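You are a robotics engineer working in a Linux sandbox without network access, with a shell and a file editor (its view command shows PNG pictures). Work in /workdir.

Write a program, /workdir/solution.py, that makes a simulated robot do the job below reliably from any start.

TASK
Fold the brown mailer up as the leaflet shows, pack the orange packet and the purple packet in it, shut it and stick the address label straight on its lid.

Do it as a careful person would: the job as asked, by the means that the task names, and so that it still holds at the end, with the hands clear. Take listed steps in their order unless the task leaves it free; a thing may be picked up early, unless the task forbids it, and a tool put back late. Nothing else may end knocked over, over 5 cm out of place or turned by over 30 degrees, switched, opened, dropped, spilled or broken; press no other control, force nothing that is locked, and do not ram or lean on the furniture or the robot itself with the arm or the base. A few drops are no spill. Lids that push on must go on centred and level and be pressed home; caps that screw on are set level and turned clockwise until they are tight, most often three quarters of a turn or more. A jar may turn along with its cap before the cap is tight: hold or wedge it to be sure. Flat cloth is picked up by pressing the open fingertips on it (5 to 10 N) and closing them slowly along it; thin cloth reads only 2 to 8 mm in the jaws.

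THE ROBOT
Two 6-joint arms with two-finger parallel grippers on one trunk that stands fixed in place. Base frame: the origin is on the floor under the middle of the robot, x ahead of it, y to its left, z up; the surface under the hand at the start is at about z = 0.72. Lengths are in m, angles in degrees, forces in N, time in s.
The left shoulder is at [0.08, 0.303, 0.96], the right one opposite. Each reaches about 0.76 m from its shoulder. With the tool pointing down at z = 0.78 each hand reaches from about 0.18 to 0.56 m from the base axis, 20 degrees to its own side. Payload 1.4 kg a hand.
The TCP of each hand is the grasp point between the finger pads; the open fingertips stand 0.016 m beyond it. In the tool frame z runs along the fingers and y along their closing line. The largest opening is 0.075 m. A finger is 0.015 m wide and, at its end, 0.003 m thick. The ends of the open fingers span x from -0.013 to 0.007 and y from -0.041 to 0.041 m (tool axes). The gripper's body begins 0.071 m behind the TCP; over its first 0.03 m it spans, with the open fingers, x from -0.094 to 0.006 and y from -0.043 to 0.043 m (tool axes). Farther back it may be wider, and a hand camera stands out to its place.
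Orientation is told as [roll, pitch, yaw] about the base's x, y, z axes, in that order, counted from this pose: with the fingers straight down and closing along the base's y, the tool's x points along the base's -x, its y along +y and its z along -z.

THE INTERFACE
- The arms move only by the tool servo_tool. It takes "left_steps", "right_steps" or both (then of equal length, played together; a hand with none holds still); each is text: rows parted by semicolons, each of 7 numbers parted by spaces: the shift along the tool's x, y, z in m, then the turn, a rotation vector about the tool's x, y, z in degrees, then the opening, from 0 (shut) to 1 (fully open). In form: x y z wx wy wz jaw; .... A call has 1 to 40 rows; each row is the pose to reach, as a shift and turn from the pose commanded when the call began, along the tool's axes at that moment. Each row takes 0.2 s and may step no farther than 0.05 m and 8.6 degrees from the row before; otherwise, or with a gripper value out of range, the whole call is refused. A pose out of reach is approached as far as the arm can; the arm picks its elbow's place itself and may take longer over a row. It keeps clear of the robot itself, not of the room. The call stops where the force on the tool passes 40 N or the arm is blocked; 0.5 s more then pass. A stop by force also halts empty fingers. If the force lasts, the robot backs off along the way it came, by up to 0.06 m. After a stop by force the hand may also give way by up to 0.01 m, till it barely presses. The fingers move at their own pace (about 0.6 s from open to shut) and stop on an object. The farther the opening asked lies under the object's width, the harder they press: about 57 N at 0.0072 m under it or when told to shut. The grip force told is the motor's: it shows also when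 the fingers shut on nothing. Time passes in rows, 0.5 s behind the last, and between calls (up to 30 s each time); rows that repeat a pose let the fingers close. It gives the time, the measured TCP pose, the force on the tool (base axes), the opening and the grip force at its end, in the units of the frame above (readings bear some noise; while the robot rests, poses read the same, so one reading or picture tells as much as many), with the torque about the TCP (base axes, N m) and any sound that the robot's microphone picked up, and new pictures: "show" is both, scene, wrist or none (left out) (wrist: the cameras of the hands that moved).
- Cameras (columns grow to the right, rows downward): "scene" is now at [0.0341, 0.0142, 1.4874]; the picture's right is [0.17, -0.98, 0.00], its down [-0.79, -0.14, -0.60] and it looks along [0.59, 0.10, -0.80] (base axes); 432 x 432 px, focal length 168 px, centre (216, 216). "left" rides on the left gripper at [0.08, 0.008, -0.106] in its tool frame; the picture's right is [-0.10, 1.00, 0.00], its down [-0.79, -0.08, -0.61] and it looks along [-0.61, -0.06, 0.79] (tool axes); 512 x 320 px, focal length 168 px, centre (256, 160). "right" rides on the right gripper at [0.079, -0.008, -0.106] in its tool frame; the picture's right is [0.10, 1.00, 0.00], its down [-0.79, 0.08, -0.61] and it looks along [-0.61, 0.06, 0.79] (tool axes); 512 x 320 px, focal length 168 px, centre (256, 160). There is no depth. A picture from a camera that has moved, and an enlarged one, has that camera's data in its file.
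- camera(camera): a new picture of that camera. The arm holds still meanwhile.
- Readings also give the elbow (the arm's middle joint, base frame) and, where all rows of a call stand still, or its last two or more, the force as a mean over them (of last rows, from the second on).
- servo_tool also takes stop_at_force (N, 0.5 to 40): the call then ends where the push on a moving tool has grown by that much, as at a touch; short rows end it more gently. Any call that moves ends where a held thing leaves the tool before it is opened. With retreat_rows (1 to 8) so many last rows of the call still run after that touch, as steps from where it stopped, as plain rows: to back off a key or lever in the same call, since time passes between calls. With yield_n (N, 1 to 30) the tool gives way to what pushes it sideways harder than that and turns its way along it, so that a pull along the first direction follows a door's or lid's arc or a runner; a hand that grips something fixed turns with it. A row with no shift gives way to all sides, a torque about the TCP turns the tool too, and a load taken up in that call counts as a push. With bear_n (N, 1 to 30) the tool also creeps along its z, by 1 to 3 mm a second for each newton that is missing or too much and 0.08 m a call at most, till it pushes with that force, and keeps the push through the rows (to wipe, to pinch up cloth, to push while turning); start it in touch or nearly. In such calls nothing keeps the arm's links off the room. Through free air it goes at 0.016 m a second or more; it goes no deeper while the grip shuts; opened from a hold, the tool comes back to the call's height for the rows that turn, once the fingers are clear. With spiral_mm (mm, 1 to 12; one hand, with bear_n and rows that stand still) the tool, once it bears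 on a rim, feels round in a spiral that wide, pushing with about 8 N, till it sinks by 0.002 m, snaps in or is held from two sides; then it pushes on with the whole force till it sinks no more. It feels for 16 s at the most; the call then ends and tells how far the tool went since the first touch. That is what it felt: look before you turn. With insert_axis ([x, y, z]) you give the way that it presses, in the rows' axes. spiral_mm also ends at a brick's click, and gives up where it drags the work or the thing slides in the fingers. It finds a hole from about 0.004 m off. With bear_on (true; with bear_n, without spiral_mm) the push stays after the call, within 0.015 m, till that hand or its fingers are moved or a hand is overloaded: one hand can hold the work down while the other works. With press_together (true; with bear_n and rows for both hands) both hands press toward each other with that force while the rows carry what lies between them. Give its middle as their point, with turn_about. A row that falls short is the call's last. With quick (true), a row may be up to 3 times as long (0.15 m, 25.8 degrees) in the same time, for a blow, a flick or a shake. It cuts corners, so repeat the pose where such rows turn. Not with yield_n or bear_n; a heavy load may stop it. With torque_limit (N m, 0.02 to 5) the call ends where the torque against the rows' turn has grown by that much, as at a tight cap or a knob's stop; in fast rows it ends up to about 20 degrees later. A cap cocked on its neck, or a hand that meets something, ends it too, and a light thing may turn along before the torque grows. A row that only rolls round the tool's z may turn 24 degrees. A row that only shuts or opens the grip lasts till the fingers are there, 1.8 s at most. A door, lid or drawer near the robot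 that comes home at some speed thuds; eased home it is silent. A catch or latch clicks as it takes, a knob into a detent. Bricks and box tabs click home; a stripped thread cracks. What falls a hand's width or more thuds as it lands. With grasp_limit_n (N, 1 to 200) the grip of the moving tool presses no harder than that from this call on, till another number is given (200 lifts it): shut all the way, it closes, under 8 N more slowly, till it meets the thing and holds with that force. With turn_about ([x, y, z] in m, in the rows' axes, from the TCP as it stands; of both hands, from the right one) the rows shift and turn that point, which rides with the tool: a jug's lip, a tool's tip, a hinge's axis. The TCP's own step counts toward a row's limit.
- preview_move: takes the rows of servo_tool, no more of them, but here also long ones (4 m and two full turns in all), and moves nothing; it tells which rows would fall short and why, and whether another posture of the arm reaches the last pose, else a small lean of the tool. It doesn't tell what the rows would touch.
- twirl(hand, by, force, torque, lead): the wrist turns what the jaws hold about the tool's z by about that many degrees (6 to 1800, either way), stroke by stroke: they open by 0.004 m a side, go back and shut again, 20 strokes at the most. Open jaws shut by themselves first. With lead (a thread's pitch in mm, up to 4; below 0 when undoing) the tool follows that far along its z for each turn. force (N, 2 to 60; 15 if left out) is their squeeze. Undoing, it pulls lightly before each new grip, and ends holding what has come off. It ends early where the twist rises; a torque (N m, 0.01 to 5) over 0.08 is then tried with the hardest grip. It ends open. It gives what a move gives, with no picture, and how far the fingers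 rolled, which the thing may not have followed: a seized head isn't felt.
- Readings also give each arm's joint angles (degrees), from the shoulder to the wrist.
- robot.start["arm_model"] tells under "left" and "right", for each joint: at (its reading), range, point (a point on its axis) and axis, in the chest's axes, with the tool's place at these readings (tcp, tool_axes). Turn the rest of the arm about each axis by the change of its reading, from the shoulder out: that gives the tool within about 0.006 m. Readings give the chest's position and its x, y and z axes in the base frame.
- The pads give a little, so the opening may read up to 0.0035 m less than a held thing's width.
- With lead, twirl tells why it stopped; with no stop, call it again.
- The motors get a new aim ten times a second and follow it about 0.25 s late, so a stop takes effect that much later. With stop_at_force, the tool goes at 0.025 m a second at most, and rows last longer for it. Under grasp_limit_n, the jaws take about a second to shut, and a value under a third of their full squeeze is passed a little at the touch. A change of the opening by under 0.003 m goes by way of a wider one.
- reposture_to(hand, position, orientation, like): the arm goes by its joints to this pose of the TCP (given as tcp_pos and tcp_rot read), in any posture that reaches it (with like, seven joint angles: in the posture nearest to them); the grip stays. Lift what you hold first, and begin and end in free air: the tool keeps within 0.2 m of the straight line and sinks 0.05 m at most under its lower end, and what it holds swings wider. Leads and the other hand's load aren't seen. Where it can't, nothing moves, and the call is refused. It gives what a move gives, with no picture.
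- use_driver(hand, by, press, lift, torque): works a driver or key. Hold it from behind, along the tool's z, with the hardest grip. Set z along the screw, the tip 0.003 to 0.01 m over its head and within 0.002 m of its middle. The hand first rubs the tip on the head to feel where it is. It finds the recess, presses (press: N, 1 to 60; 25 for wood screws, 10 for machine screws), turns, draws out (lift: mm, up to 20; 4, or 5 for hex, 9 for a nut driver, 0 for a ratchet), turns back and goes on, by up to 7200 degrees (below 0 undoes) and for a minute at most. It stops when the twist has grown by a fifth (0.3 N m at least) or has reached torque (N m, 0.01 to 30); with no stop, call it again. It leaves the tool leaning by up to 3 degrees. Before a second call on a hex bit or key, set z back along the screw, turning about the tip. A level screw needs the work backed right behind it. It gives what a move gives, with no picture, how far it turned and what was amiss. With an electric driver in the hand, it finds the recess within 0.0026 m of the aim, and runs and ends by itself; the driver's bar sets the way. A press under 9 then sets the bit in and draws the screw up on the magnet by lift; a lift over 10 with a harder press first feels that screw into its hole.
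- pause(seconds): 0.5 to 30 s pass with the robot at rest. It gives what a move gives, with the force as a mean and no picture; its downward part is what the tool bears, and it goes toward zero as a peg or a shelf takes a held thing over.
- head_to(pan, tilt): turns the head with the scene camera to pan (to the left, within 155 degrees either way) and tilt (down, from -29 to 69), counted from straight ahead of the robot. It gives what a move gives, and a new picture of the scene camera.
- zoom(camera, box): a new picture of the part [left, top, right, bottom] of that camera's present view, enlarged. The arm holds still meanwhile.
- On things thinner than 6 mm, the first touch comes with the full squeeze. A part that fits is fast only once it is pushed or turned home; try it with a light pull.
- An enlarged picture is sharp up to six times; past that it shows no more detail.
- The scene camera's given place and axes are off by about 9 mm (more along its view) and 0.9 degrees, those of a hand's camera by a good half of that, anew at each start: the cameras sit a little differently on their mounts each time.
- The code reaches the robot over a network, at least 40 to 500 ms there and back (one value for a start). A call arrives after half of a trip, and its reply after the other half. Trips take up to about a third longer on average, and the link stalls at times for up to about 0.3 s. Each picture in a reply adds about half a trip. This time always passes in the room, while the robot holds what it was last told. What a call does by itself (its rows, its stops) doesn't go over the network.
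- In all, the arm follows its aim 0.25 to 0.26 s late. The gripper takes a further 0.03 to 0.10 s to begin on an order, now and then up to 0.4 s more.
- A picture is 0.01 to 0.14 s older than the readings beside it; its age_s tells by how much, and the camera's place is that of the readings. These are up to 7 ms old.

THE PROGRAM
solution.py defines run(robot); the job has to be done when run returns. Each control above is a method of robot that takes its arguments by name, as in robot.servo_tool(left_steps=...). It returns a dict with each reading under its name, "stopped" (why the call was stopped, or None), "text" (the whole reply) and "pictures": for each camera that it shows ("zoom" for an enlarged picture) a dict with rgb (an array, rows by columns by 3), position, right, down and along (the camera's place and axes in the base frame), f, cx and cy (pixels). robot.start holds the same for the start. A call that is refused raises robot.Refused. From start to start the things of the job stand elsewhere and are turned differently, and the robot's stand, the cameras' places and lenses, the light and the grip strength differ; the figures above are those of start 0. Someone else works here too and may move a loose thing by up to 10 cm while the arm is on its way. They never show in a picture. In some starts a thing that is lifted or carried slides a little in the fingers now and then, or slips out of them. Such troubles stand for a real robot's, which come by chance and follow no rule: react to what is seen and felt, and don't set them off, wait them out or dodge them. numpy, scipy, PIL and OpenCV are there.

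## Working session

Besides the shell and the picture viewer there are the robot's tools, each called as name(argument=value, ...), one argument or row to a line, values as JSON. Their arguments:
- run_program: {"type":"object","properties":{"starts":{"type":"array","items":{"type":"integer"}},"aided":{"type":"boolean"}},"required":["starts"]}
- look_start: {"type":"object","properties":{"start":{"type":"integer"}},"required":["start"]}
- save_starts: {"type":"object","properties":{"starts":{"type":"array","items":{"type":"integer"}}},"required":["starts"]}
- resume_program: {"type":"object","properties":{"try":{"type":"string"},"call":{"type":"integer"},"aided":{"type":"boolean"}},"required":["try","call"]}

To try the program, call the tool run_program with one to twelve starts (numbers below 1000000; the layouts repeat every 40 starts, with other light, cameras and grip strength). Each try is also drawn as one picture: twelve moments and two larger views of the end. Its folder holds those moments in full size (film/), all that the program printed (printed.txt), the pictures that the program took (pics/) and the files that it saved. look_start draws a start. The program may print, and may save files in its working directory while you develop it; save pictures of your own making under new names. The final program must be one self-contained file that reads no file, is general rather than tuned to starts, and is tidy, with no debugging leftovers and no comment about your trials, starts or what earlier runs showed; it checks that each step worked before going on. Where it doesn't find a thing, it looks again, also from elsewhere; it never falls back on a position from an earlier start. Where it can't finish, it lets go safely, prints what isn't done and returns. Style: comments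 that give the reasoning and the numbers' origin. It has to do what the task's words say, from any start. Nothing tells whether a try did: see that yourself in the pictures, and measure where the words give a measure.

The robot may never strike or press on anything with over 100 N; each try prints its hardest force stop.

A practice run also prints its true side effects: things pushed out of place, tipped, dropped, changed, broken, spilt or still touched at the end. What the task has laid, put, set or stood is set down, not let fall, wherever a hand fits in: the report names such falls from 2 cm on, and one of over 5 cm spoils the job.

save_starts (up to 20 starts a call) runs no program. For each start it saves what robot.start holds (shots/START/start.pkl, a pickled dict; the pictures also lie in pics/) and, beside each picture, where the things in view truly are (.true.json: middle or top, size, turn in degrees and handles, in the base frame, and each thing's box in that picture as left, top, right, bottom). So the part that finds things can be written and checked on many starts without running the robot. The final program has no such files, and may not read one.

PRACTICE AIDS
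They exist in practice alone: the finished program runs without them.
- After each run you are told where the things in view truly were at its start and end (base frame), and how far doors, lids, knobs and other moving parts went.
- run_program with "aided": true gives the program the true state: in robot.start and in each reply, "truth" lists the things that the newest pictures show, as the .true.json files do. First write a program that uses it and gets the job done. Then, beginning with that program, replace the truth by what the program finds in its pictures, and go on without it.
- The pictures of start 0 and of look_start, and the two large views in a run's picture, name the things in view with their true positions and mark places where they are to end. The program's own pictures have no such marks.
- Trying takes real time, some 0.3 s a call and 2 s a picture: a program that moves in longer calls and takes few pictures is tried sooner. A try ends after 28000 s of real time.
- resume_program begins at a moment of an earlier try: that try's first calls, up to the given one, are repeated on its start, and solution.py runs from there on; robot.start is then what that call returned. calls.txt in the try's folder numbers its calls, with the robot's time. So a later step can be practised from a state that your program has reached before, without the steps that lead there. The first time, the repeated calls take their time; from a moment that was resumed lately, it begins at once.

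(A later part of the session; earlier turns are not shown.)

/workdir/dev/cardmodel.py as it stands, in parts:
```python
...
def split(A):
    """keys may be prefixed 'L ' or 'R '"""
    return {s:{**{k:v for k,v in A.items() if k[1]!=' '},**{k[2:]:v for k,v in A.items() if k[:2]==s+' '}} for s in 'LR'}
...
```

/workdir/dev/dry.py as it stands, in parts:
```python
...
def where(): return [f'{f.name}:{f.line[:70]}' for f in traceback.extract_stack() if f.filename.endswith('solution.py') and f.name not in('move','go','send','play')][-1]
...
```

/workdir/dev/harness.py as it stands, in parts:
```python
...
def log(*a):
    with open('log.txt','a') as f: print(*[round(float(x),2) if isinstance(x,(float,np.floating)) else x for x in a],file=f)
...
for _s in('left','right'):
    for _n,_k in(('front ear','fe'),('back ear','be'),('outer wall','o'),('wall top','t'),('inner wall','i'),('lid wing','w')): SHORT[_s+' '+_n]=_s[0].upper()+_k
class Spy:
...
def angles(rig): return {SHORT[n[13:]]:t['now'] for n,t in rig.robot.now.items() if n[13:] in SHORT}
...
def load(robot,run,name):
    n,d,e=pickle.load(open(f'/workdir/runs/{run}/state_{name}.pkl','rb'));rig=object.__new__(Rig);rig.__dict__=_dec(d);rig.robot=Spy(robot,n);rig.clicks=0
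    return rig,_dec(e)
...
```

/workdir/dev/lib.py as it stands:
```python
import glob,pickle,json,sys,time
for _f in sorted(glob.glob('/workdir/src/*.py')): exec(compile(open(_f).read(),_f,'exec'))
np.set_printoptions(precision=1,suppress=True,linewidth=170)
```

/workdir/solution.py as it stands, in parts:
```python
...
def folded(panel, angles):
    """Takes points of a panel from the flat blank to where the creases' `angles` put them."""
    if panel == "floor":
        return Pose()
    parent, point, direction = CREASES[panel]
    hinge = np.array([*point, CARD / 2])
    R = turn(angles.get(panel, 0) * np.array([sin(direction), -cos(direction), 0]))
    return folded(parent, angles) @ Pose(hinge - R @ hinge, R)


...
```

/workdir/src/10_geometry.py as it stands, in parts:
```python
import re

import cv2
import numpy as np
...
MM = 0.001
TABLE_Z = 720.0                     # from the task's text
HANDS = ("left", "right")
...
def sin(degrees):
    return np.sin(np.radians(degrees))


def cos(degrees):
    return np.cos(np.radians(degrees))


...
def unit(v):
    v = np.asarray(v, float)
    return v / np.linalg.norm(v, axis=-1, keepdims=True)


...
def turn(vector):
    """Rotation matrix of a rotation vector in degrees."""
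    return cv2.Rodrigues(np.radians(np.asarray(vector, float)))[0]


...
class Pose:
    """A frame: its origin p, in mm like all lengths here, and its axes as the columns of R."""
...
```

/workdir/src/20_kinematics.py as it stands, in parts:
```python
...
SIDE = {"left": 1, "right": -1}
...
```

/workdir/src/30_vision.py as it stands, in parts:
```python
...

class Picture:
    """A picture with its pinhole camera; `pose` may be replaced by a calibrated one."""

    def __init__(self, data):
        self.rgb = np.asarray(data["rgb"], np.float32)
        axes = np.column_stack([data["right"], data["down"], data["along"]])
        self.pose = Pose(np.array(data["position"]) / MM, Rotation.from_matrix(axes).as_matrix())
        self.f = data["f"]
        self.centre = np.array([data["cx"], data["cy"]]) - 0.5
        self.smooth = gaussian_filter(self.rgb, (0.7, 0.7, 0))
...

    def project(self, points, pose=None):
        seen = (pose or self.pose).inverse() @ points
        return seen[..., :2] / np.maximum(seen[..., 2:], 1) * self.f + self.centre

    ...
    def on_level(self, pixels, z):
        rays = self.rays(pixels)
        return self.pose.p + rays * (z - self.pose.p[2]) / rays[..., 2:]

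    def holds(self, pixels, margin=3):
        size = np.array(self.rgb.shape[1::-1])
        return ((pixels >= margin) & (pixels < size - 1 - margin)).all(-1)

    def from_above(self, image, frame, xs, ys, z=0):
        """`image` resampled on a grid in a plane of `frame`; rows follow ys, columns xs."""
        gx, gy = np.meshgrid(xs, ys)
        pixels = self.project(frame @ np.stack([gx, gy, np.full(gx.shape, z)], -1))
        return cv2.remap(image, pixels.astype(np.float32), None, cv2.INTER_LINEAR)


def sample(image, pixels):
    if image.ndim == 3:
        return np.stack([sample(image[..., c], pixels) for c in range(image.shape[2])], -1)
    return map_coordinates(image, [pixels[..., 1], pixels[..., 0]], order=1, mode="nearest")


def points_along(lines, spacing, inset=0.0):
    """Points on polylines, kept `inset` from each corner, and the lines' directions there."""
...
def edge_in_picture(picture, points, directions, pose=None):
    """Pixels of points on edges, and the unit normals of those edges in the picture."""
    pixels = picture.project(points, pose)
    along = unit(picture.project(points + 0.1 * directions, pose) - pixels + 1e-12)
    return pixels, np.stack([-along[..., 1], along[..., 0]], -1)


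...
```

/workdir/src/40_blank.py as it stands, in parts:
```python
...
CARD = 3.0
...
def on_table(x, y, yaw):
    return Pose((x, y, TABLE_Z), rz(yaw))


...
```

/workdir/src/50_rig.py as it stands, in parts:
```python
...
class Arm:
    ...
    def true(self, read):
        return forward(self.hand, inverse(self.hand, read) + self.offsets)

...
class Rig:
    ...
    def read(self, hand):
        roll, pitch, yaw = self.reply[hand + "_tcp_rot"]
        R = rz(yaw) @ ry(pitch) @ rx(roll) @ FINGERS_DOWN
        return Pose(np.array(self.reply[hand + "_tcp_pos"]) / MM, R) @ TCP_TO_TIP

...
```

View /tmp/m.png

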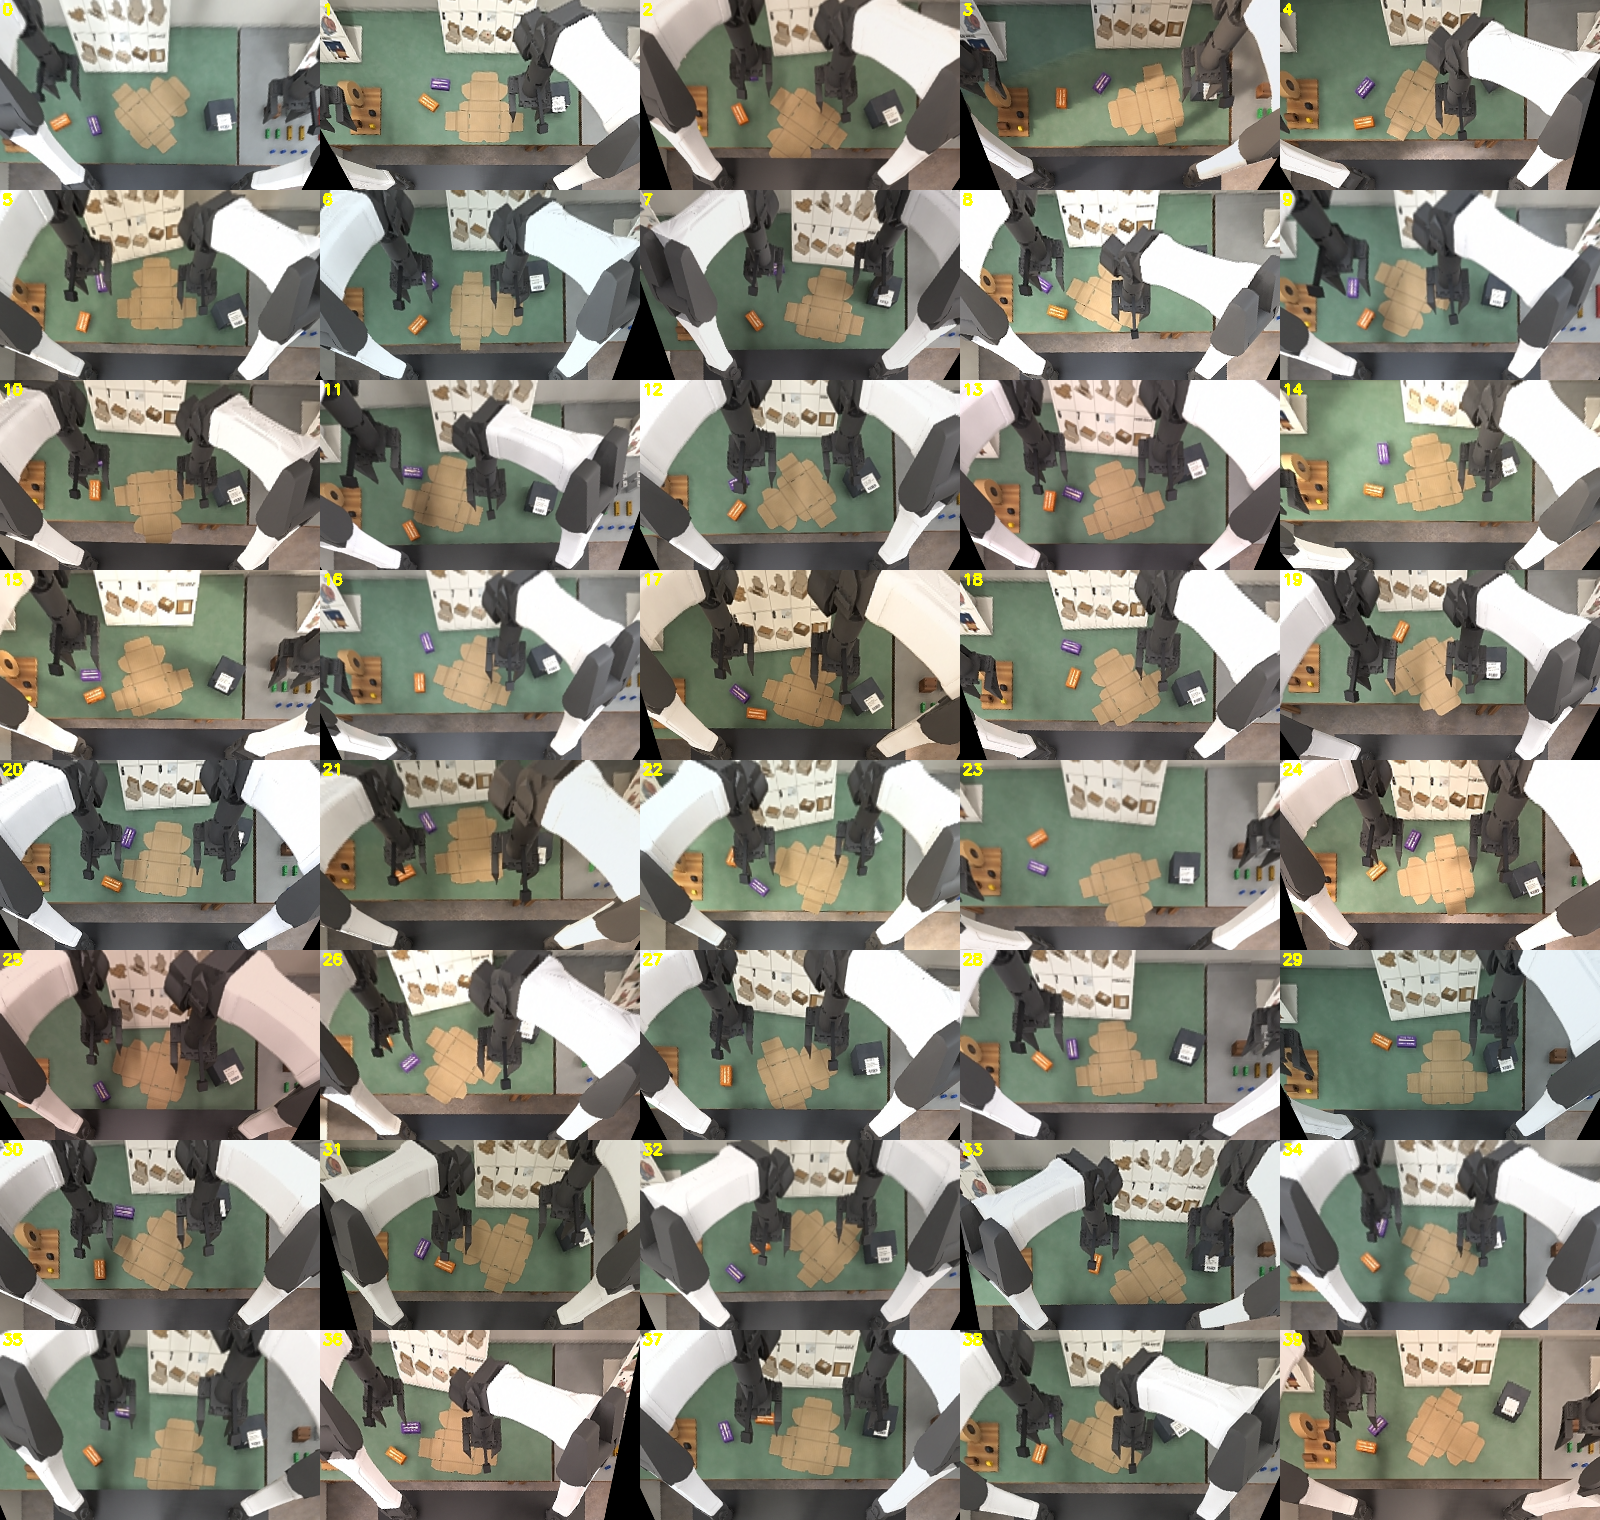

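```bash
cd /workdir; cat > /tmp/c.py <<'E'
exec(open('/workdir/dev/lib.py').read())
np.set_printoptions(precision=2)
def ch(c): c=np.log(np.asarray(c,float)+4); return np.stack([c[...,0]-c[...,1],c[...,1]-c[...,2]],-1)
for s in range(0,40,2):
    st=pickle.load(open(f'shots/{s}/start.pkl','rb'));p=Picture(st['pictures']['scene'])
    T={t['name']:t for t in json.load(open(f'shots/{s}/pics/000_scene.true.json'))['things']}
    m=T.get('brown mailer')
    if not m: continue
    B=on_table(m['centre'][0]*1e3,m['centre'][1]*1e3,m['yaw'])
    a=p.from_above(p.smooth,B,np.arange(-50,50,4.),np.arange(-60,180,4.)).reshape(-1,3);c=np.median(ch(a),0)
    b=p.from_above(p.smooth,on_table(480,0,0),np.arange(-130,130,4.),np.arange(-400,400,4.)).reshape(-1,3);cb=ch(b);k=cb[:,0]<np.percentile(cb[:,0],40);mt=np.median(cb[k],0)
    w=p.smooth.reshape(-1,3);w=w[(w.min(1)>150)&(w.max(1)<245)]
    o=[ch(sample(p.smooth,(np.array(T[n]['box'])[None,:2]+np.array(T[n]['box'])[None,2:])/2+np.random.randn(30,2)*2)) for n in('orange packet','purple packet') if n in T]
    print(s,'card',c,np.median(a,0).round(),'mat',mt,'d',c-mt,'white',np.median(ch(w),0),*[x[np.linalg.norm(x,axis=1).argmax()] for x in o])
E
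python3 /tmp/c.py
```

```text
0 card [0.13 0.23] [197. 173. 136.] mat [-0.22  0.13] d [0.35 0.1 ] white [-0.    0.03] [0.44 0.61] [ 0.18 -0.41]Traceback (most recent call last):
  File "/tmp/c.py", line 13, in <module>
    o=[ch(sample(p.smooth,(np.array(T[n]['box'])[None,:2]+np.array(T[n]['box'])[None,2:])/2+np.random.randn(30,2)*2)) for n in('orange packet','purple packet') if n in T]
                                    ~~~~^^^^^^^
KeyError: 'box'
```

```bash
cd /workdir; sed -i "s/if n in T\]/if 'box' in T.get(n,{})]/" /tmp/c.py; python3 /tmp/c.py
```

```text
0 card [0.13 0.23] [197. 173. 136.] mat [-0.22  0.13] d [0.35 0.1 ] white [-0.    0.03] [0.42 0.55] [ 0.17 -0.47]
2 card [0.23 0.33] [174. 137.  97.] mat [-0.12  0.22] d [0.35 0.12] white [0.07 0.08] [0.55 0.7 ]
4 card [0.19 0.29] [194. 160. 118.] mat [-0.16  0.19] d [0.35 0.11] white [0.06 0.07] [0.54 0.83] [ 0.36 -0.6 ]
6 card [0.12 0.25] [184. 163. 126.] mat [-0.24  0.15] d [0.36 0.1 ] white [-0.02  0.04] [0.47 0.72] [ 0.17 -0.42]
8 card [0.16 0.26] [241. 205. 158.] mat [-0.18  0.17] d [0.34 0.09] white [0.03 0.05] [0.39 0.67] [ 0.34 -0.63]
10 card [0.21 0.32] [187. 151. 109.] mat [-0.14  0.2 ] d [0.35 0.11] white [0.07 0.09] [0.56 0.78]
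12 card [0.17 0.29] [174. 146. 108.] mat [-0.17  0.17] d [0.35 0.12] white [0.03 0.06] [0.55 0.78] [ 0.13 -0.15]
14 card [0.2  0.32] [230. 188. 135.] mat [-0.15  0.21] d [0.35 0.12] white [0.06 0.1 ] [0.36 0.65] [ 0.34 -0.51]
16 card [0.16 0.24] [210. 179. 140.] mat [-0.19  0.14] d [0.35 0.1 ] white [0.02 0.04] [0.38 0.42] [ 0.18 -0.46]
18 card [0.19 0.28] [207. 170. 128.] mat [-0.16  0.17] d [0.35 0.11] white [0.06 0.07] [0.47 0.68] [ 0.32 -0.55]
20 card [0.15 0.25] [189. 163. 125.] mat [-0.19  0.14] d [0.34 0.11] white [0.01 0.03] [0.5  0.79] [ 0.25 -0.54]
22 card [0.17 0.31] [216. 183. 133.] mat [-0.17  0.2 ] d [0.34 0.11] white [0.   0.06] [0.35 0.55] [ 0.19 -0.3 ]
24 card [0.21 0.31] [254. 204. 150.] mat [-0.09  0.21] d [0.3  0.09] white [0.1  0.09] [0.5  0.77] [ 0.42 -0.54]
26 card [0.21 0.3 ] [229. 185. 137.] mat [-0.13  0.2 ] d [0.34 0.1 ] white [0.05 0.06] [ 0.35 -0.5 ]
28 card [0.19 0.27] [195. 160. 121.] mat [-0.17  0.16] d [0.36 0.11] white [0.05 0.05] [0.39 0.49] [ 0.22 -0.38]
30 card [0.18 0.28] [181. 150. 113.] mat [-0.16  0.17] d [0.35 0.11] white [0.04 0.06] [0.5 0.6] [ 0.31 -0.54]
32 card [0.17 0.29] [169. 142. 104.] mat [-0.18  0.18] d [0.35 0.12] white [0.04 0.07] [0.39 0.36] [ 0.26 -0.36]
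34 card [0.15 0.23] [194. 167. 131.] mat [-0.19  0.13] d [0.34 0.1 ] white [0.02 0.04] [0.42 0.45] [ 0.25 -0.5 ]
36 card [0.24 0.28] [214. 167. 125.] mat [-0.11  0.19] d [0.35 0.09] white [0.1  0.07] [0.45 0.75] [ 0.43 -0.61]
38 card [0.16 0.29] [181. 153. 114.] mat [-0.18  0.18] d [0.34 0.11] white [0.03 0.07] [0.51 0.7 ]
```

```bash
cd /workdir; cat > dev/vlib.py <<'E'
exec(open('/workdir/dev/lib.py').read())
def loadpic(f):
    tag,cam,rgb,p,R,ff,c,T,bp,bR=pickle.load(open(f,'rb'))[:10]
    P=Picture(dict(rgb=rgb,right=R[:,0],down=R[:,1],along=R[:,2],position=p*MM,f=ff,cx=c[0]+.5,cy=c[1]+.5));return P,T,Pose(bp,bR)
E
cat > /tmp/c.py <<'E'
exec(open('/workdir/dev/vlib.py').read())
rows=[]
for f in '044_start1/s05 066_start1/s03 084_start1/s04 089_start1/s08'.split():
    P,T,B=loadpic(f'runs/{f}.pkl')
    L=np.log(P.smooth+4);tint=L[...,:2]-L[...,1:]
    m=np.percentile(tint[...,0],10)
    mat=np.median(tint[abs(tint[...,0]-m)<.05],0);tint=tint-mat
    t=tint@(0.35,0.11)/.1346;n=tint@(-.3,.95)
    known=(abs(n)<.085+.1*np.clip(t-1,0,1))&(t<1.9)
    e=np.clip(4*(t-.5),-1,1)*known
    g=gaussian_filter(L[...,1],.3);gy,gx=np.gradient(g);a,b,c=[gaussian_filter(v,1.5) for v in(gx*gx,gx*gy,gy*gy)]
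    lo=np.sqrt(np.maximum((a+c)/2-np.sqrt(((a-c)/2)**2+b*b),0))
    bh=gaussian_filter(cv2.morphologyEx(L[...,1],cv2.MORPH_BLACKHAT,np.ones((7,7))),1.2)
    G=lambda x:np.repeat(np.clip(x,0,255)[...,None],3,2)
    rows.append(np.hstack([P.rgb,G(128+127*e),G(lo*2000),G(bh*400)]))
cv2.imwrite('/tmp/m.png',np.vstack(rows)[...,::-1].astype('u1'))
E
python3 /tmp/c.py
```

```text
(no output)
```

View /tmp/m.png

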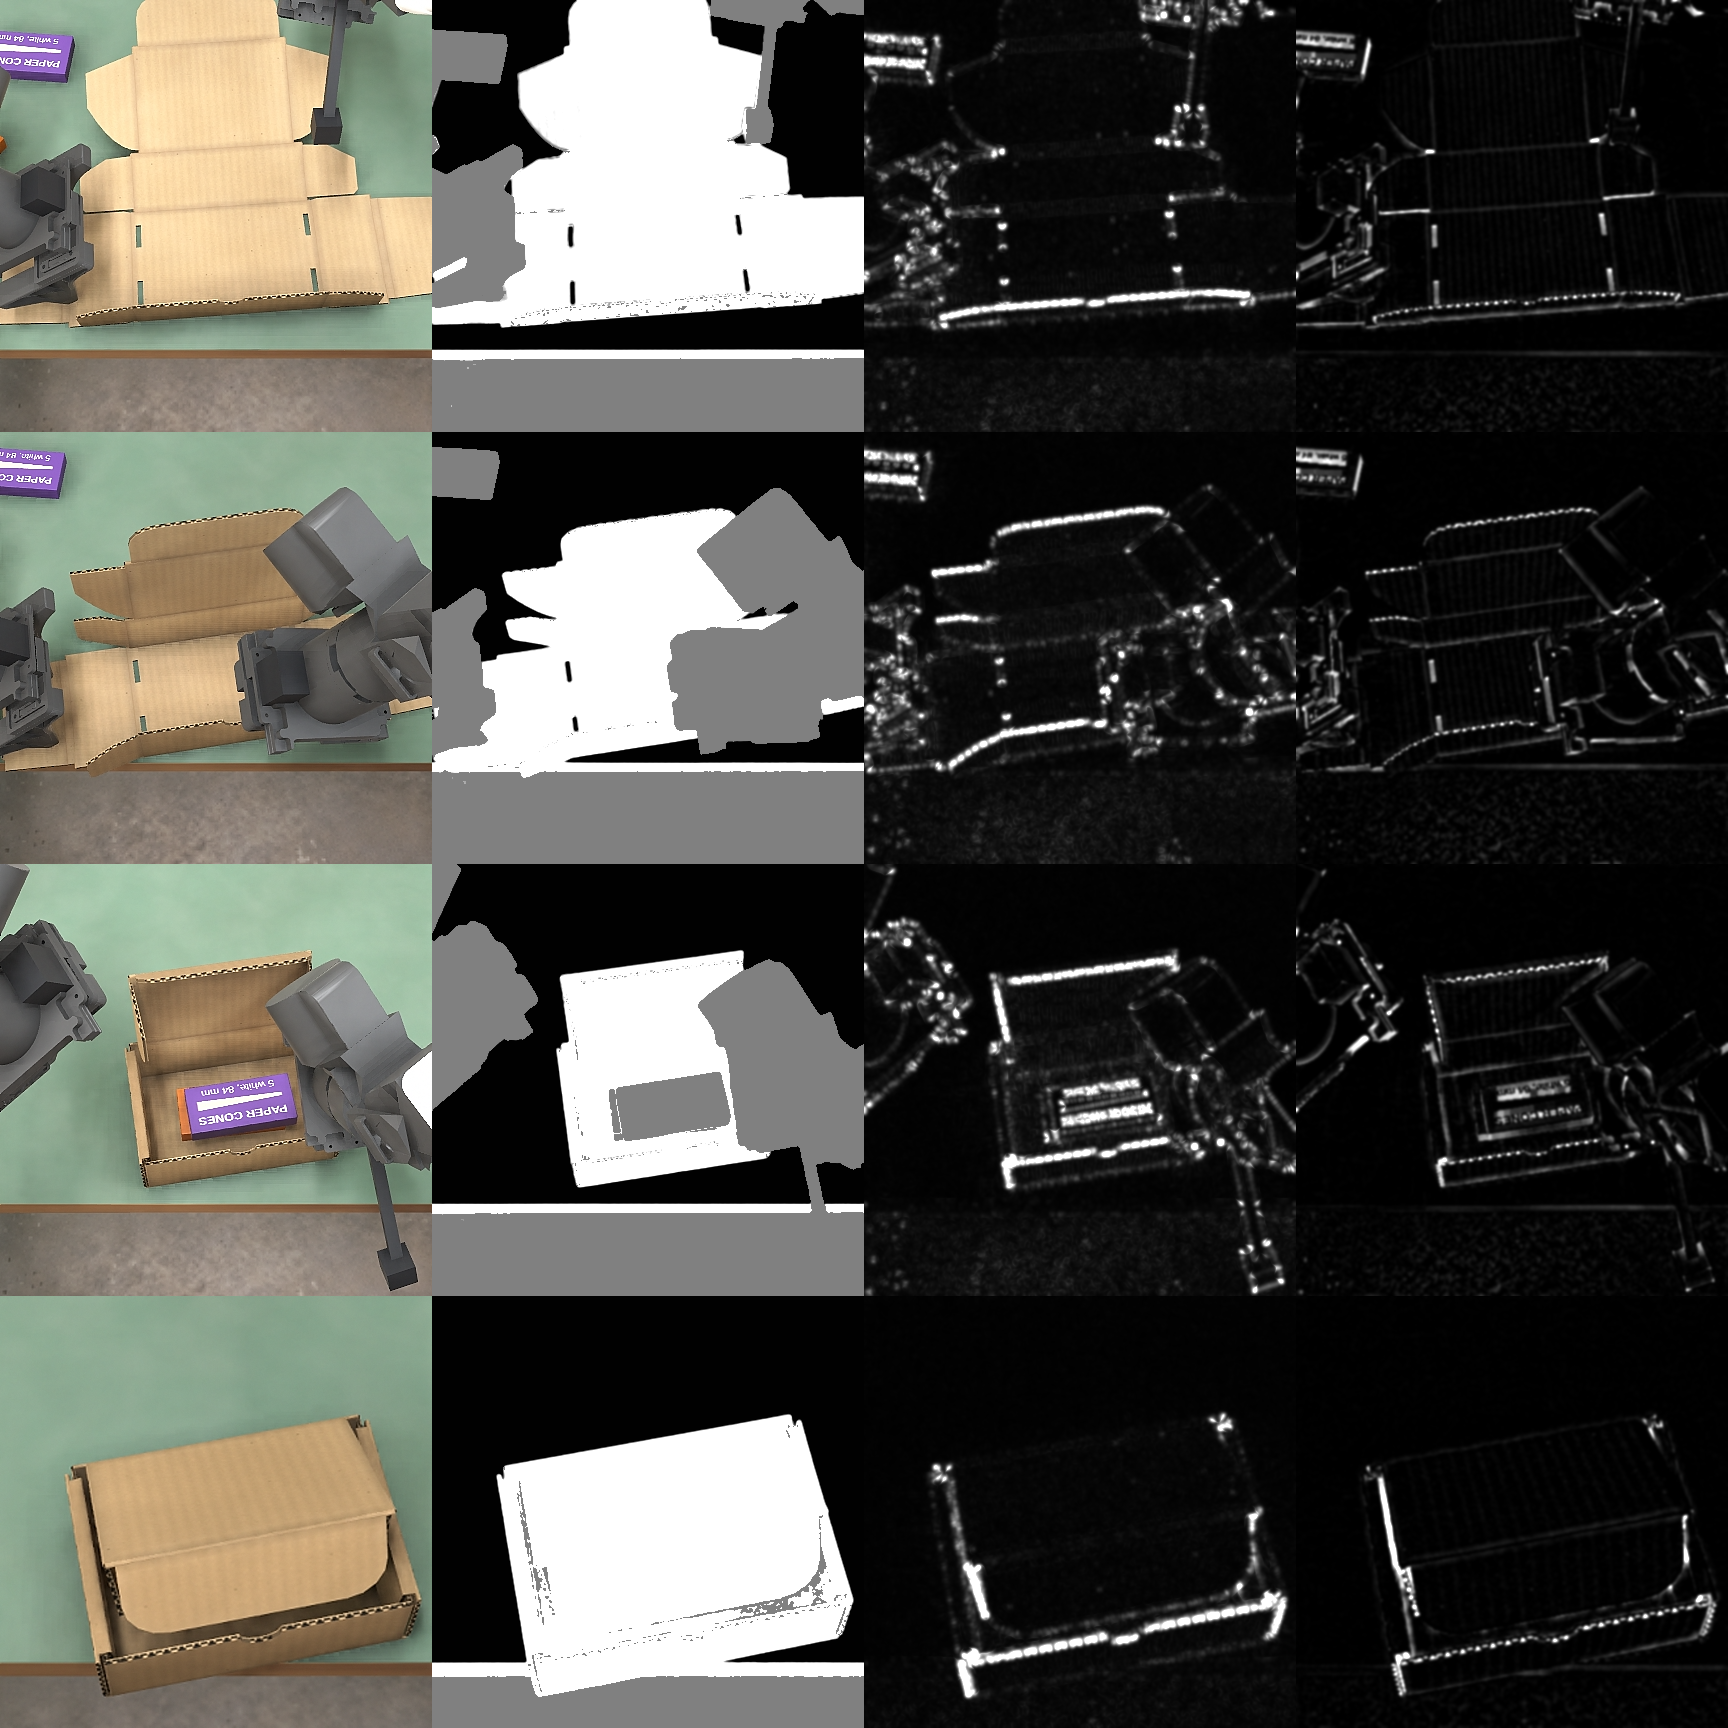

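```bash
cd /workdir
mkdir -p old; cp -r src old/src_primitives
python3 - <<'E'
import re
s=open('src/10_geometry.py').read()
s=s.replace("import re\n","import re\nfrom functools import cached_property\n")
open('src/10_geometry.py','w').write(s)
s=open('src/30_vision.py').read()
s=s.replace('''class Picture:
''','''# Colours as (log red/green, log green/blue). The light's brightness drops out of these, and its
# cast shifts them all alike, so that the mat can serve as the grey card.
MAT_TINT, CARD_TINT = np.array([(-0.20, 0.12), (0.15, 0.23)])
PACKET_TINTS = {"orange": np.array([0.47, 0.68]), "purple": np.array([0.28, -0.58])}


class Picture:
''')
s=s.replace('''    def project(self, points, pose=None):''','''    @cached_property
    def tint(self):
        light = np.log(self.smooth + 4)
        tint = light[..., :2] - light[..., 1:]
        mat = abs(tint[..., 0] - np.percentile(tint[..., 0], 5)) < 0.06
        return (tint - np.median(tint[mat], 0) + MAT_TINT).astype(np.float32)

    @cached_property
    def card(self):
        """1 where there is card, -1 where there is mat, 0 where something else is in the way."""
        way = CARD_TINT - MAT_TINT
        share = (self.tint - MAT_TINT) @ way / (way @ way)
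        off = (self.tint - MAT_TINT) @ unit((-way[1], way[0]))
        # Card in full light runs into the top of the red range and turns yellow.
        share[(self.smooth[..., 0] > 250) & (off > -0.085)] = 1
        return (np.clip(4 * share - 2, -1, 1) * (off > -0.085) * (off < 0.17) * (share < 1.8)).astype(np.float32)

    @cached_property
    def slopes(self):
        return np.stack(np.gradient(np.log(self.smooth[..., 1] + 4))[::-1], -1)

    @cached_property
    def fluting(self):
        """Near 1 on the card's cut edges, whose flutes change in brightness in every direction."""
        dx, dy = np.moveaxis(self.slopes, -1, 0)
        xx, xy, yy = (gaussian_filter(product, 1.5) for product in (dx * dx, dx * dy, dy * dy))
        least = np.maximum((xx + yy) / 2 - np.hypot((xx - yy) / 2, xy), 0)
        return least / (least + 0.05 ** 2) * (gaussian_filter(abs(self.card), 3) > 0.6)

    def project(self, points, pose=None):''')
open('src/30_vision.py','w').write(s)
E
cat > src/45_panels.py <<'E'
# -------------------------------------------------- the mailer as it is folded

def rectangle(left, right, near, far):
    return [(left, near), (right, near), (right, far), (left, far)]


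# Every panel of the right half or the middle: its parent, a point of its crease on the flat
# blank, and the direction (degrees from x) in which it lies from that crease.
CREASES = {"front": ("floor", (0, -52.5), -90), "back": ("floor", (0, 52.5), 90),
           "lid": ("back", (0, 107.2), 90), "tuck": ("lid", (0, 209.2), 90),
           "front ear": ("front", (80, 0), 0), "back ear": ("back", (80, 0), 0), "wing": ("lid", (72, 0), 0),
           "outer": ("floor", (83.2, 0), 0), "top": ("outer", (138.2, 0), 0), "inner": ("top", (145.1, 0), 0)}
EAR = [(80, 55.7), (127.8, 59), (127.8, 90), (102, 103.7), (80, 105.2)]
# Their corners, anticlockwise, and which of the sides after these corners are cut, not creased.
OUTLINES = {"floor": (rectangle(-83, 83, -52.5, 52.5), ()),
            "front": (rectangle(-80, 80, -107.2, -52.5), (0,)),
            "back": (rectangle(-80, 80, 52.5, 107.2), ()),
            "lid": (rectangle(-72, 72, 107.2, 209.2), ()),
            "tuck": ([(-67, 209.2), (67, 209.2), (67, 236), (61, 251), (45, 257.7), (-45, 257.7), (-61, 251),
                      (-67, 236)], range(1, 8)),
            "front ear": ([(x, -y) for x, y in EAR[::-1]], range(4)),
            "back ear": (EAR, range(4)),
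            "wing": ([(72, 110), (85, 114), (98, 124), (111, 138), (117.5, 153), (117.5, 186), (72, 202.5)], range(6)),
            "outer": (rectangle(83.2, 138.2, -54, 54), (0, 2)),
            "top": (rectangle(138.2, 145.1, -50, 50), (0, 2)),
            "inner": ([(145.1, -50), (197.7, -47), (197.7, 47), (145.1, 50)], range(3))}
MIDDLE = ("floor", "front", "back", "lid", "tuck")
# All 17 panels by name, as (kind, side), the floor first and parents before their children.
PANELS = ({kind: (kind, "right") for kind in MIDDLE}
          | {f"{side} {kind}": (kind, side) for side in HANDS for kind in CREASES if kind not in MIDDLE})
FOLDS = list(PANELS)[1:]


def crease(kind, angle):
    _, point, direction = CREASES[kind]
    hinge = np.array([*point, CARD / 2])
    R = turn(angle * np.array([sin(direction), -cos(direction), 0]))
    return Pose(hinge - R @ hinge, R)


def folded(kind, angles):
    """Takes points of a panel from the flat blank to where the creases' `angles` put them."""
    return Pose() if kind == "floor" else folded(CREASES[kind][0], angles) @ crease(kind, angles.get(kind, 0))


class Rim:
    """A panel's corners on both faces, and points round it in the middle of the card's thickness."""

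    def __init__(self, outline, cut):
        corners = np.array([(x, y, CARD / 2) for x, y in outline])
        sides = [points_along([side], 5, 2) for side in zip(corners, np.roll(corners, -1, 0))]
        self.points, self.directions = map(np.vstack, zip(*sides))
        self.cut = np.concatenate([np.full(len(points), index in cut) for index, (points, _) in enumerate(sides)])
        self.corners = np.vstack([corners + face * CARD / 2 * Z for face in (-1, 1)])
        self.outward = np.cross(unit(np.roll(corners, -1, 0) - corners), Z)
        self.bounds = (self.outward * corners).sum(1)


RIMS = [Rim(*OUTLINES[kind]) for kind, _ in PANELS.values()]
CUT = np.concatenate([rim.cut for rim in RIMS])


class Shape:
    """The mailer in the base frame, from x, y, yaw and the angles of FOLDS."""

    def __init__(self, state):
        self.state = np.array(state, float)
        self.angles = dict(zip(FOLDS, self.state[3:]))
        self.box = on_table(*self.state[:3])
        poses = {"floor": self.box}
        for name in FOLDS:
            kind, side = PANELS[name]
            parent = CREASES[kind][0]
            base = poses[parent] @ Pose(R=np.diag([-SIDE[side], 1, 1])) if parent in MIDDLE else poses[f"{side} {parent}"]
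            poses[name] = base @ crease(kind, self.angles[name])
        self.panels = list(zip(poses.values(), RIMS))

    def rim(self, face=0.0):
        """All rim points, moved toward the card's inner (1) or outer (-1) face."""
        return np.vstack([pose @ (rim.points + face * CARD / 2 * Z) for pose, rim in self.panels])

    def rim_directions(self, outward=False):
        return np.vstack([(np.cross(rim.directions, Z) if outward else rim.directions) @ pose.R.T
                          for pose, rim in self.panels])

    def silhouette(self, picture):
        mask = np.zeros(picture.rgb.shape[:2], np.uint8)
        for pose, rim in self.panels:
            corners = np.rint(16 * picture.project(pose @ rim.corners)).astype(np.int32)
            cv2.fillConvexPoly(mask, cv2.convexHull(corners), 1, shift=4)
        return mask

    def hides(self, points, eye):
        hidden = np.zeros(len(points), bool)
        for pose, rim in self.panels:
            ends, start = (points - pose.p) @ pose.R, (eye - pose.p) @ pose.R
            behind = (ends[:, 2] - CARD / 2) / (ends[:, 2] - start[2])
            through = ends + behind[:, None] * (start - ends)
            hidden |= (behind > 0.003) & (behind < 1) & (through @ rim.outward.T < rim.bounds).all(1)
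        return hidden


class Fit:
    """Finds the Shape that a picture shows, by its silhouette on the mat and by its cut edges."""

    def __init__(self, picture, card, expected, spread):
        self.picture, self.card, self.expected, self.spread = picture, card, expected, spread

    def cut_edges(self, shape, offsets):
        """The cut edges in view: their rim points, pixels and normals, and how much the
        picture looks like such an edge at `offsets` pixels from them."""
        picture, points = self.picture, shape.rim()
        index = np.flatnonzero(CUT)[~shape.hides(points[CUT], picture.pose.p)]
        pixels, normals = edge_in_picture(picture, points[index], shape.rim_directions()[index])
        probes = pixels[:, None] + normals[:, None] * np.array(offsets)[:, None]
        facing = (shape.rim_directions(True)[index] * unit(picture.pose.p - points[index])).sum(1, keepdims=True)
        # An edge whose flutes face away shows only as a step in brightness between card and card.
        step = abs((sample(picture.slopes, probes) * normals[:, None]).sum(-1))
        step = 0.5 * step / (step + 0.05) * (sample(picture.amid_card, probes) > 0.5) * (points[index, 2:] > TABLE_Z + 10)
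        return index, pixels, normals, np.where(facing > 0.3, sample(picture.fluting, probes), step)

    def score(self, state):
        shape = Shape(state)
        _, pixels, _, likeness = self.cut_edges(shape, (-1.5, 0, 1.5))
        # A rim point that fits counts like 15 pixels of the silhouette.
        return (cv2.sumElems(self.card * shape.silhouette(self.picture))[0]
                + 15 * ((likeness.max(1) - 0.2) * abs(sample(self.picture.card, pixels))).sum()
                - 15 * np.log1p(((state - self.expected) / self.spread) ** 2).sum())

    def scan(self, state, index, changes):
        return max((state + change * np.eye(len(state))[index] for change in changes), key=self.score)

    def outline(self, shape, face, offsets):
        """Like cut_edges, for the points of one face that lie on the silhouette's border."""
        pixels, normals = edge_in_picture(self.picture, shape.rim(face), shape.rim_directions())
        mask = shape.silhouette(self.picture).astype(np.float32)
        normals *= np.where(sample(mask, pixels + 2 * normals) > 0.5, -1, 1)[:, None]
        farther = ((pixels - self.picture.project(shape.rim())) * normals).sum(1) > 0
        index = np.flatnonzero(farther & self.picture.holds(pixels)
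                               & (sample(mask, pixels + 2 * normals) + sample(mask, pixels + 5 * normals) < 0.5))
        inside, outside = (sample(self.card, pixels[index, None] + normals[index, None] * (offsets + shift)[:, None])
                           for shift in (-1, 1))
        return index, pixels[index], normals[index], np.clip(np.minimum(inside, -outside), 0, 1)

    def refine(self, state, reaches):
        """Gauss-Newton steps that draw the rim onto the edges found within each reach, in pixels."""
        for reach in reaches:
            shape, offsets = Shape(state), np.arange(-reach, reach + 0.1, 0.5)
            pixels = self.picture.project(shape.rim())
            moves = np.stack([self.picture.project(Shape(state + nudge).rim()) - pixels
                              for nudge in 0.1 * np.eye(len(state))], -1) / 0.1
            index, _, normals, likeness = map(np.concatenate, zip(
                self.cut_edges(shape, offsets), self.outline(shape, 1, offsets), self.outline(shape, -1, offsets)))
            best = offsets[(likeness * (1 - 0.3 * abs(offsets) / reach)).argmax(1)]
            peak = likeness ** 3 * (abs(offsets - best[:, None]) < 3) + 1e-9
            found, strength = peak @ offsets / peak.sum(1), likeness.max(1)
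            rates, change = np.einsum("ij,ijk->ik", normals, moves[index]), np.zeros(len(state))
            for _ in range(4):
                # Neighbouring points share their errors, so each counts for little.
                weights = 0.3 * strength * (strength > 0.2) / (1 + ((found - rates @ change) / (reach / 4)) ** 2)
                pull = 1 / (self.spread ** 2 + (state - self.expected) ** 2)
                knowledge = rates.T * weights @ rates + np.diag(pull)
                change = np.linalg.solve(knowledge, rates.T @ (weights * found) + pull * (self.expected - state))
            state = state + np.clip(change, -15, 15)
        self.doubt = np.sqrt(np.diag(np.linalg.inv(knowledge)))
        return state

    def misfit(self, state):
        """The share of the silhouette that card and mat contradict, its border left out."""
        mask = Shape(state).silhouette(self.picture)
        inner, outer = (change(mask, np.ones((7, 7))) > 0 for change in (cv2.erode, cv2.dilate))
        return ((inner & (self.card < -0.9)).sum() + (~outer & (self.card > 0.9)).sum()) / (mask.sum() + 1)

    def shifted(self, state):
        """The state with the mailer slid and turned to where its silhouette fits best."""
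        options, card = [], np.pad(self.card[::3, ::3], 50)
        for change in range(-30, 31, 5):
            turned = state + change * np.eye(len(state))[2]
            mask = Shape(turned).silhouette(self.picture)[::3, ::3].astype(np.float32)
            corner = cv2.minMaxLoc(cv2.matchTemplate(card, mask, cv2.TM_CCORR))[3]
            middle = self.picture.project(np.array([*state[:2], TABLE_Z + 30])) + 3 * (np.array(corner) - 50)
            options.append(np.r_[self.picture.on_level(middle, TABLE_Z + 30)[:2], turned[2:]])
        return max(options, key=self.score)

    def solve(self, before):
        """Start from what is expected; failing that, from how it was, and then from anywhere near."""
        results = []
        for start, moved in ((self.expected, False), (before, False), (self.expected, True), (before, True)):
            state = self.shifted(start) if moved else start
            for index in np.flatnonzero(self.spread > 15):
                state = self.scan(state, index, range(-60, 61, 5))
            state = self.refine(state, (14, 10, 6))
            for index in range(3, len(state)):
                state = self.scan(state, index, range(-96, 97, 6) if self.spread[index] > 15 else range(-32, 33, 8))
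            state = self.refine(state, (6, 4, 4))
            results.append((self.score(state), state, self.doubt))
            if self.misfit(state) < 0.005:
                break
        _, state, self.doubt = max(results, key=lambda result: result[0])
        return state


E
python3 - <<'E'
s=open('/workdir/src/30_vision.py').read()
s=s.replace('''    @cached_property
    def slopes''','''    @cached_property
    def amid_card(self):
        return (gaussian_filter(self.card, 2) > 0.8).astype(np.float32)

    @cached_property
    def slopes''')
open('/workdir/src/30_vision.py','w').write(s)
E
cat >> dev/vlib.py <<'E'
LONG={'front':'front wall','back':'back wall','lid':'lid','tuck':'tuck flap'}
AB={'front':'F','back':'B','lid':'Lid','tuck':'Tk'}
for _s in HANDS:
    for _k,_n,_a in(('front ear','front ear','fe'),('back ear','back ear','be'),('outer','outer wall','o'),('top','wall top','t'),('inner','inner wall','i'),('wing','lid wing','w')): LONG[f'{_s} {_k}']=f'{_s} {_n}';AB[f'{_s} {_k}']=_s[0].upper()+_a
def draw(P,state,tag=''):
    im=P.rgb.astype('u1').copy();S=Shape(state);pts=S.rim();v=~S.hides(pts,P.pose.p)
    for q in P.project(pts[v]): cv2.circle(im,tuple(np.rint(q*16).astype(int)),12,(255,0,0),-1,shift=4)
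    cv2.putText(im,tag,(4,16),0,.55,(255,255,0),2);return im
def mont(ims,c):
    ims=ims+[ims[0]*0]*(-len(ims)%c);cv2.imwrite('/tmp/m.png',np.vstack([np.hstack(ims[i:i+c]) for i in range(0,len(ims),c)])[...,::-1])
E
cat > /tmp/c.py <<'E'
exec(open('/workdir/dev/vlib.py').read())
ims=[];rng=np.random.default_rng(0)
for f in '044_start1/s05 044_start1/s07 066_start1/s03 048_start1/s04 059_start1/s04 081_start1/s01 083_start1/s04 084_start1/s04 086_start1/s01 089_start1/s08 092_start1/s12 053_start1/s11'.split():
    P,T,B=loadpic(f'runs/{f}.pkl');late=int(f[:3])>80
    tr=np.array([T.get('brown mailer '+LONG[k],{'now':np.nan})['now'] for k in FOLDS],float)
    ex=np.r_[B.p[:2],B.yaw,np.where(np.isnan(tr),[90*(late and k not in('lid','tuck') and 'wing' not in k) for k in FOLDS],tr)]
    sp=np.r_[10,10,10,np.full(16,4.)];ex+=rng.normal(size=19)*np.r_[4,4,4,np.full(16,3)]
    g=np.stack(np.meshgrid(np.arange(432),np.arange(432)),-1);card=P.card*(P.on_level(g,720)[...,0]>306)
    t=time.time();F=Fit(P,card,ex,sp);st=F.solve(ex)
    print(f,f'{time.time()-t:.1f}s mis {F.misfit(st):.3f}',st[:3]-np.r_[B.p[:2],B.yaw],' '.join(f'{AB[k]}={a:.0f}/{b:.0f}~{d:.0f}' for k,a,b,d in zip(FOLDS,st[3:],tr,F.doubt[3:]) if abs(a-b)>2.5))
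    ims.append(draw(P,st,f))
mont(ims,4)
E
python3 /tmp/c.py
```

```text
044_start1/s05 1.0s mis 0.003 [-0.8 -0.3 -0.6] Tk=4/-0~4 Lw=-4/0~3 Li=-5/0~4 Rbe=-3/0~3
044_start1/s07 2.9s mis 0.027 [-15.6  -7.5   5. ] 
066_start1/s03 2.9s mis 0.020 [-0.3 -0.3  0.3] Lid=8/3~3 Tk=3/-0~3 Lbe=18/-20~2 Lw=-5/-13~3 Lt=3/-1~3 Rfe=-18/-15~4
048_start1/s04 2.3s mis 0.058 [ 0.3 -0.5  0.2] Lw=-7/-12~3 Lt=2/-1~4 Li=-5/1~4 Rw=6/1~3 Rt=5/-0~3 Ri=-4/0~4
059_start1/s04 0.5s mis 0.001 [ 1.5 -1.4  0. ] Lbe=-5/-1~4 Rfe=92/88~2 Rw=9/4~4
081_start1/s01 0.5s mis 0.000 [-0.3 -0.6  0.1] Lt=86/80~4 Li=103/99~4
083_start1/s04 0.5s mis 0.000 [0.1 0.3 0.1] Lt=94/80~4 Li=96/99~4 Rw=94/97~4
084_start1/s04 2.6s mis 0.010 [ 1.3 -5.1 -0.8] B=92/85~3 Lid=-2/4~4 Lt=89/80~4 Ro=94/90~3
086_start1/s01 0.7s mis 0.000 [-0.8 -0.4 -0.1] Tk=-5/-2~3 Li=107/99~3 Rt=89/83~4 Ri=102/96~4
089_start1/s08 2.1s mis 0.009 [-3.4 -5.3 -0.7] Lw=81/95~1 Rfe=87/89~1 Rw=123/96~3 Ro=97/90~1
092_start1/s12 1.9s mis 0.077 [-13.4  -3.8   1.8] Lo=105/90~1 Li=94/99~4 Rw=109/96~3 Rt=80/83~4
053_start1/s11 0.5s mis 0.001 [ 0.3 -0.6 -0.1] Lo=4/0~2 Rfe=75/78~2
```

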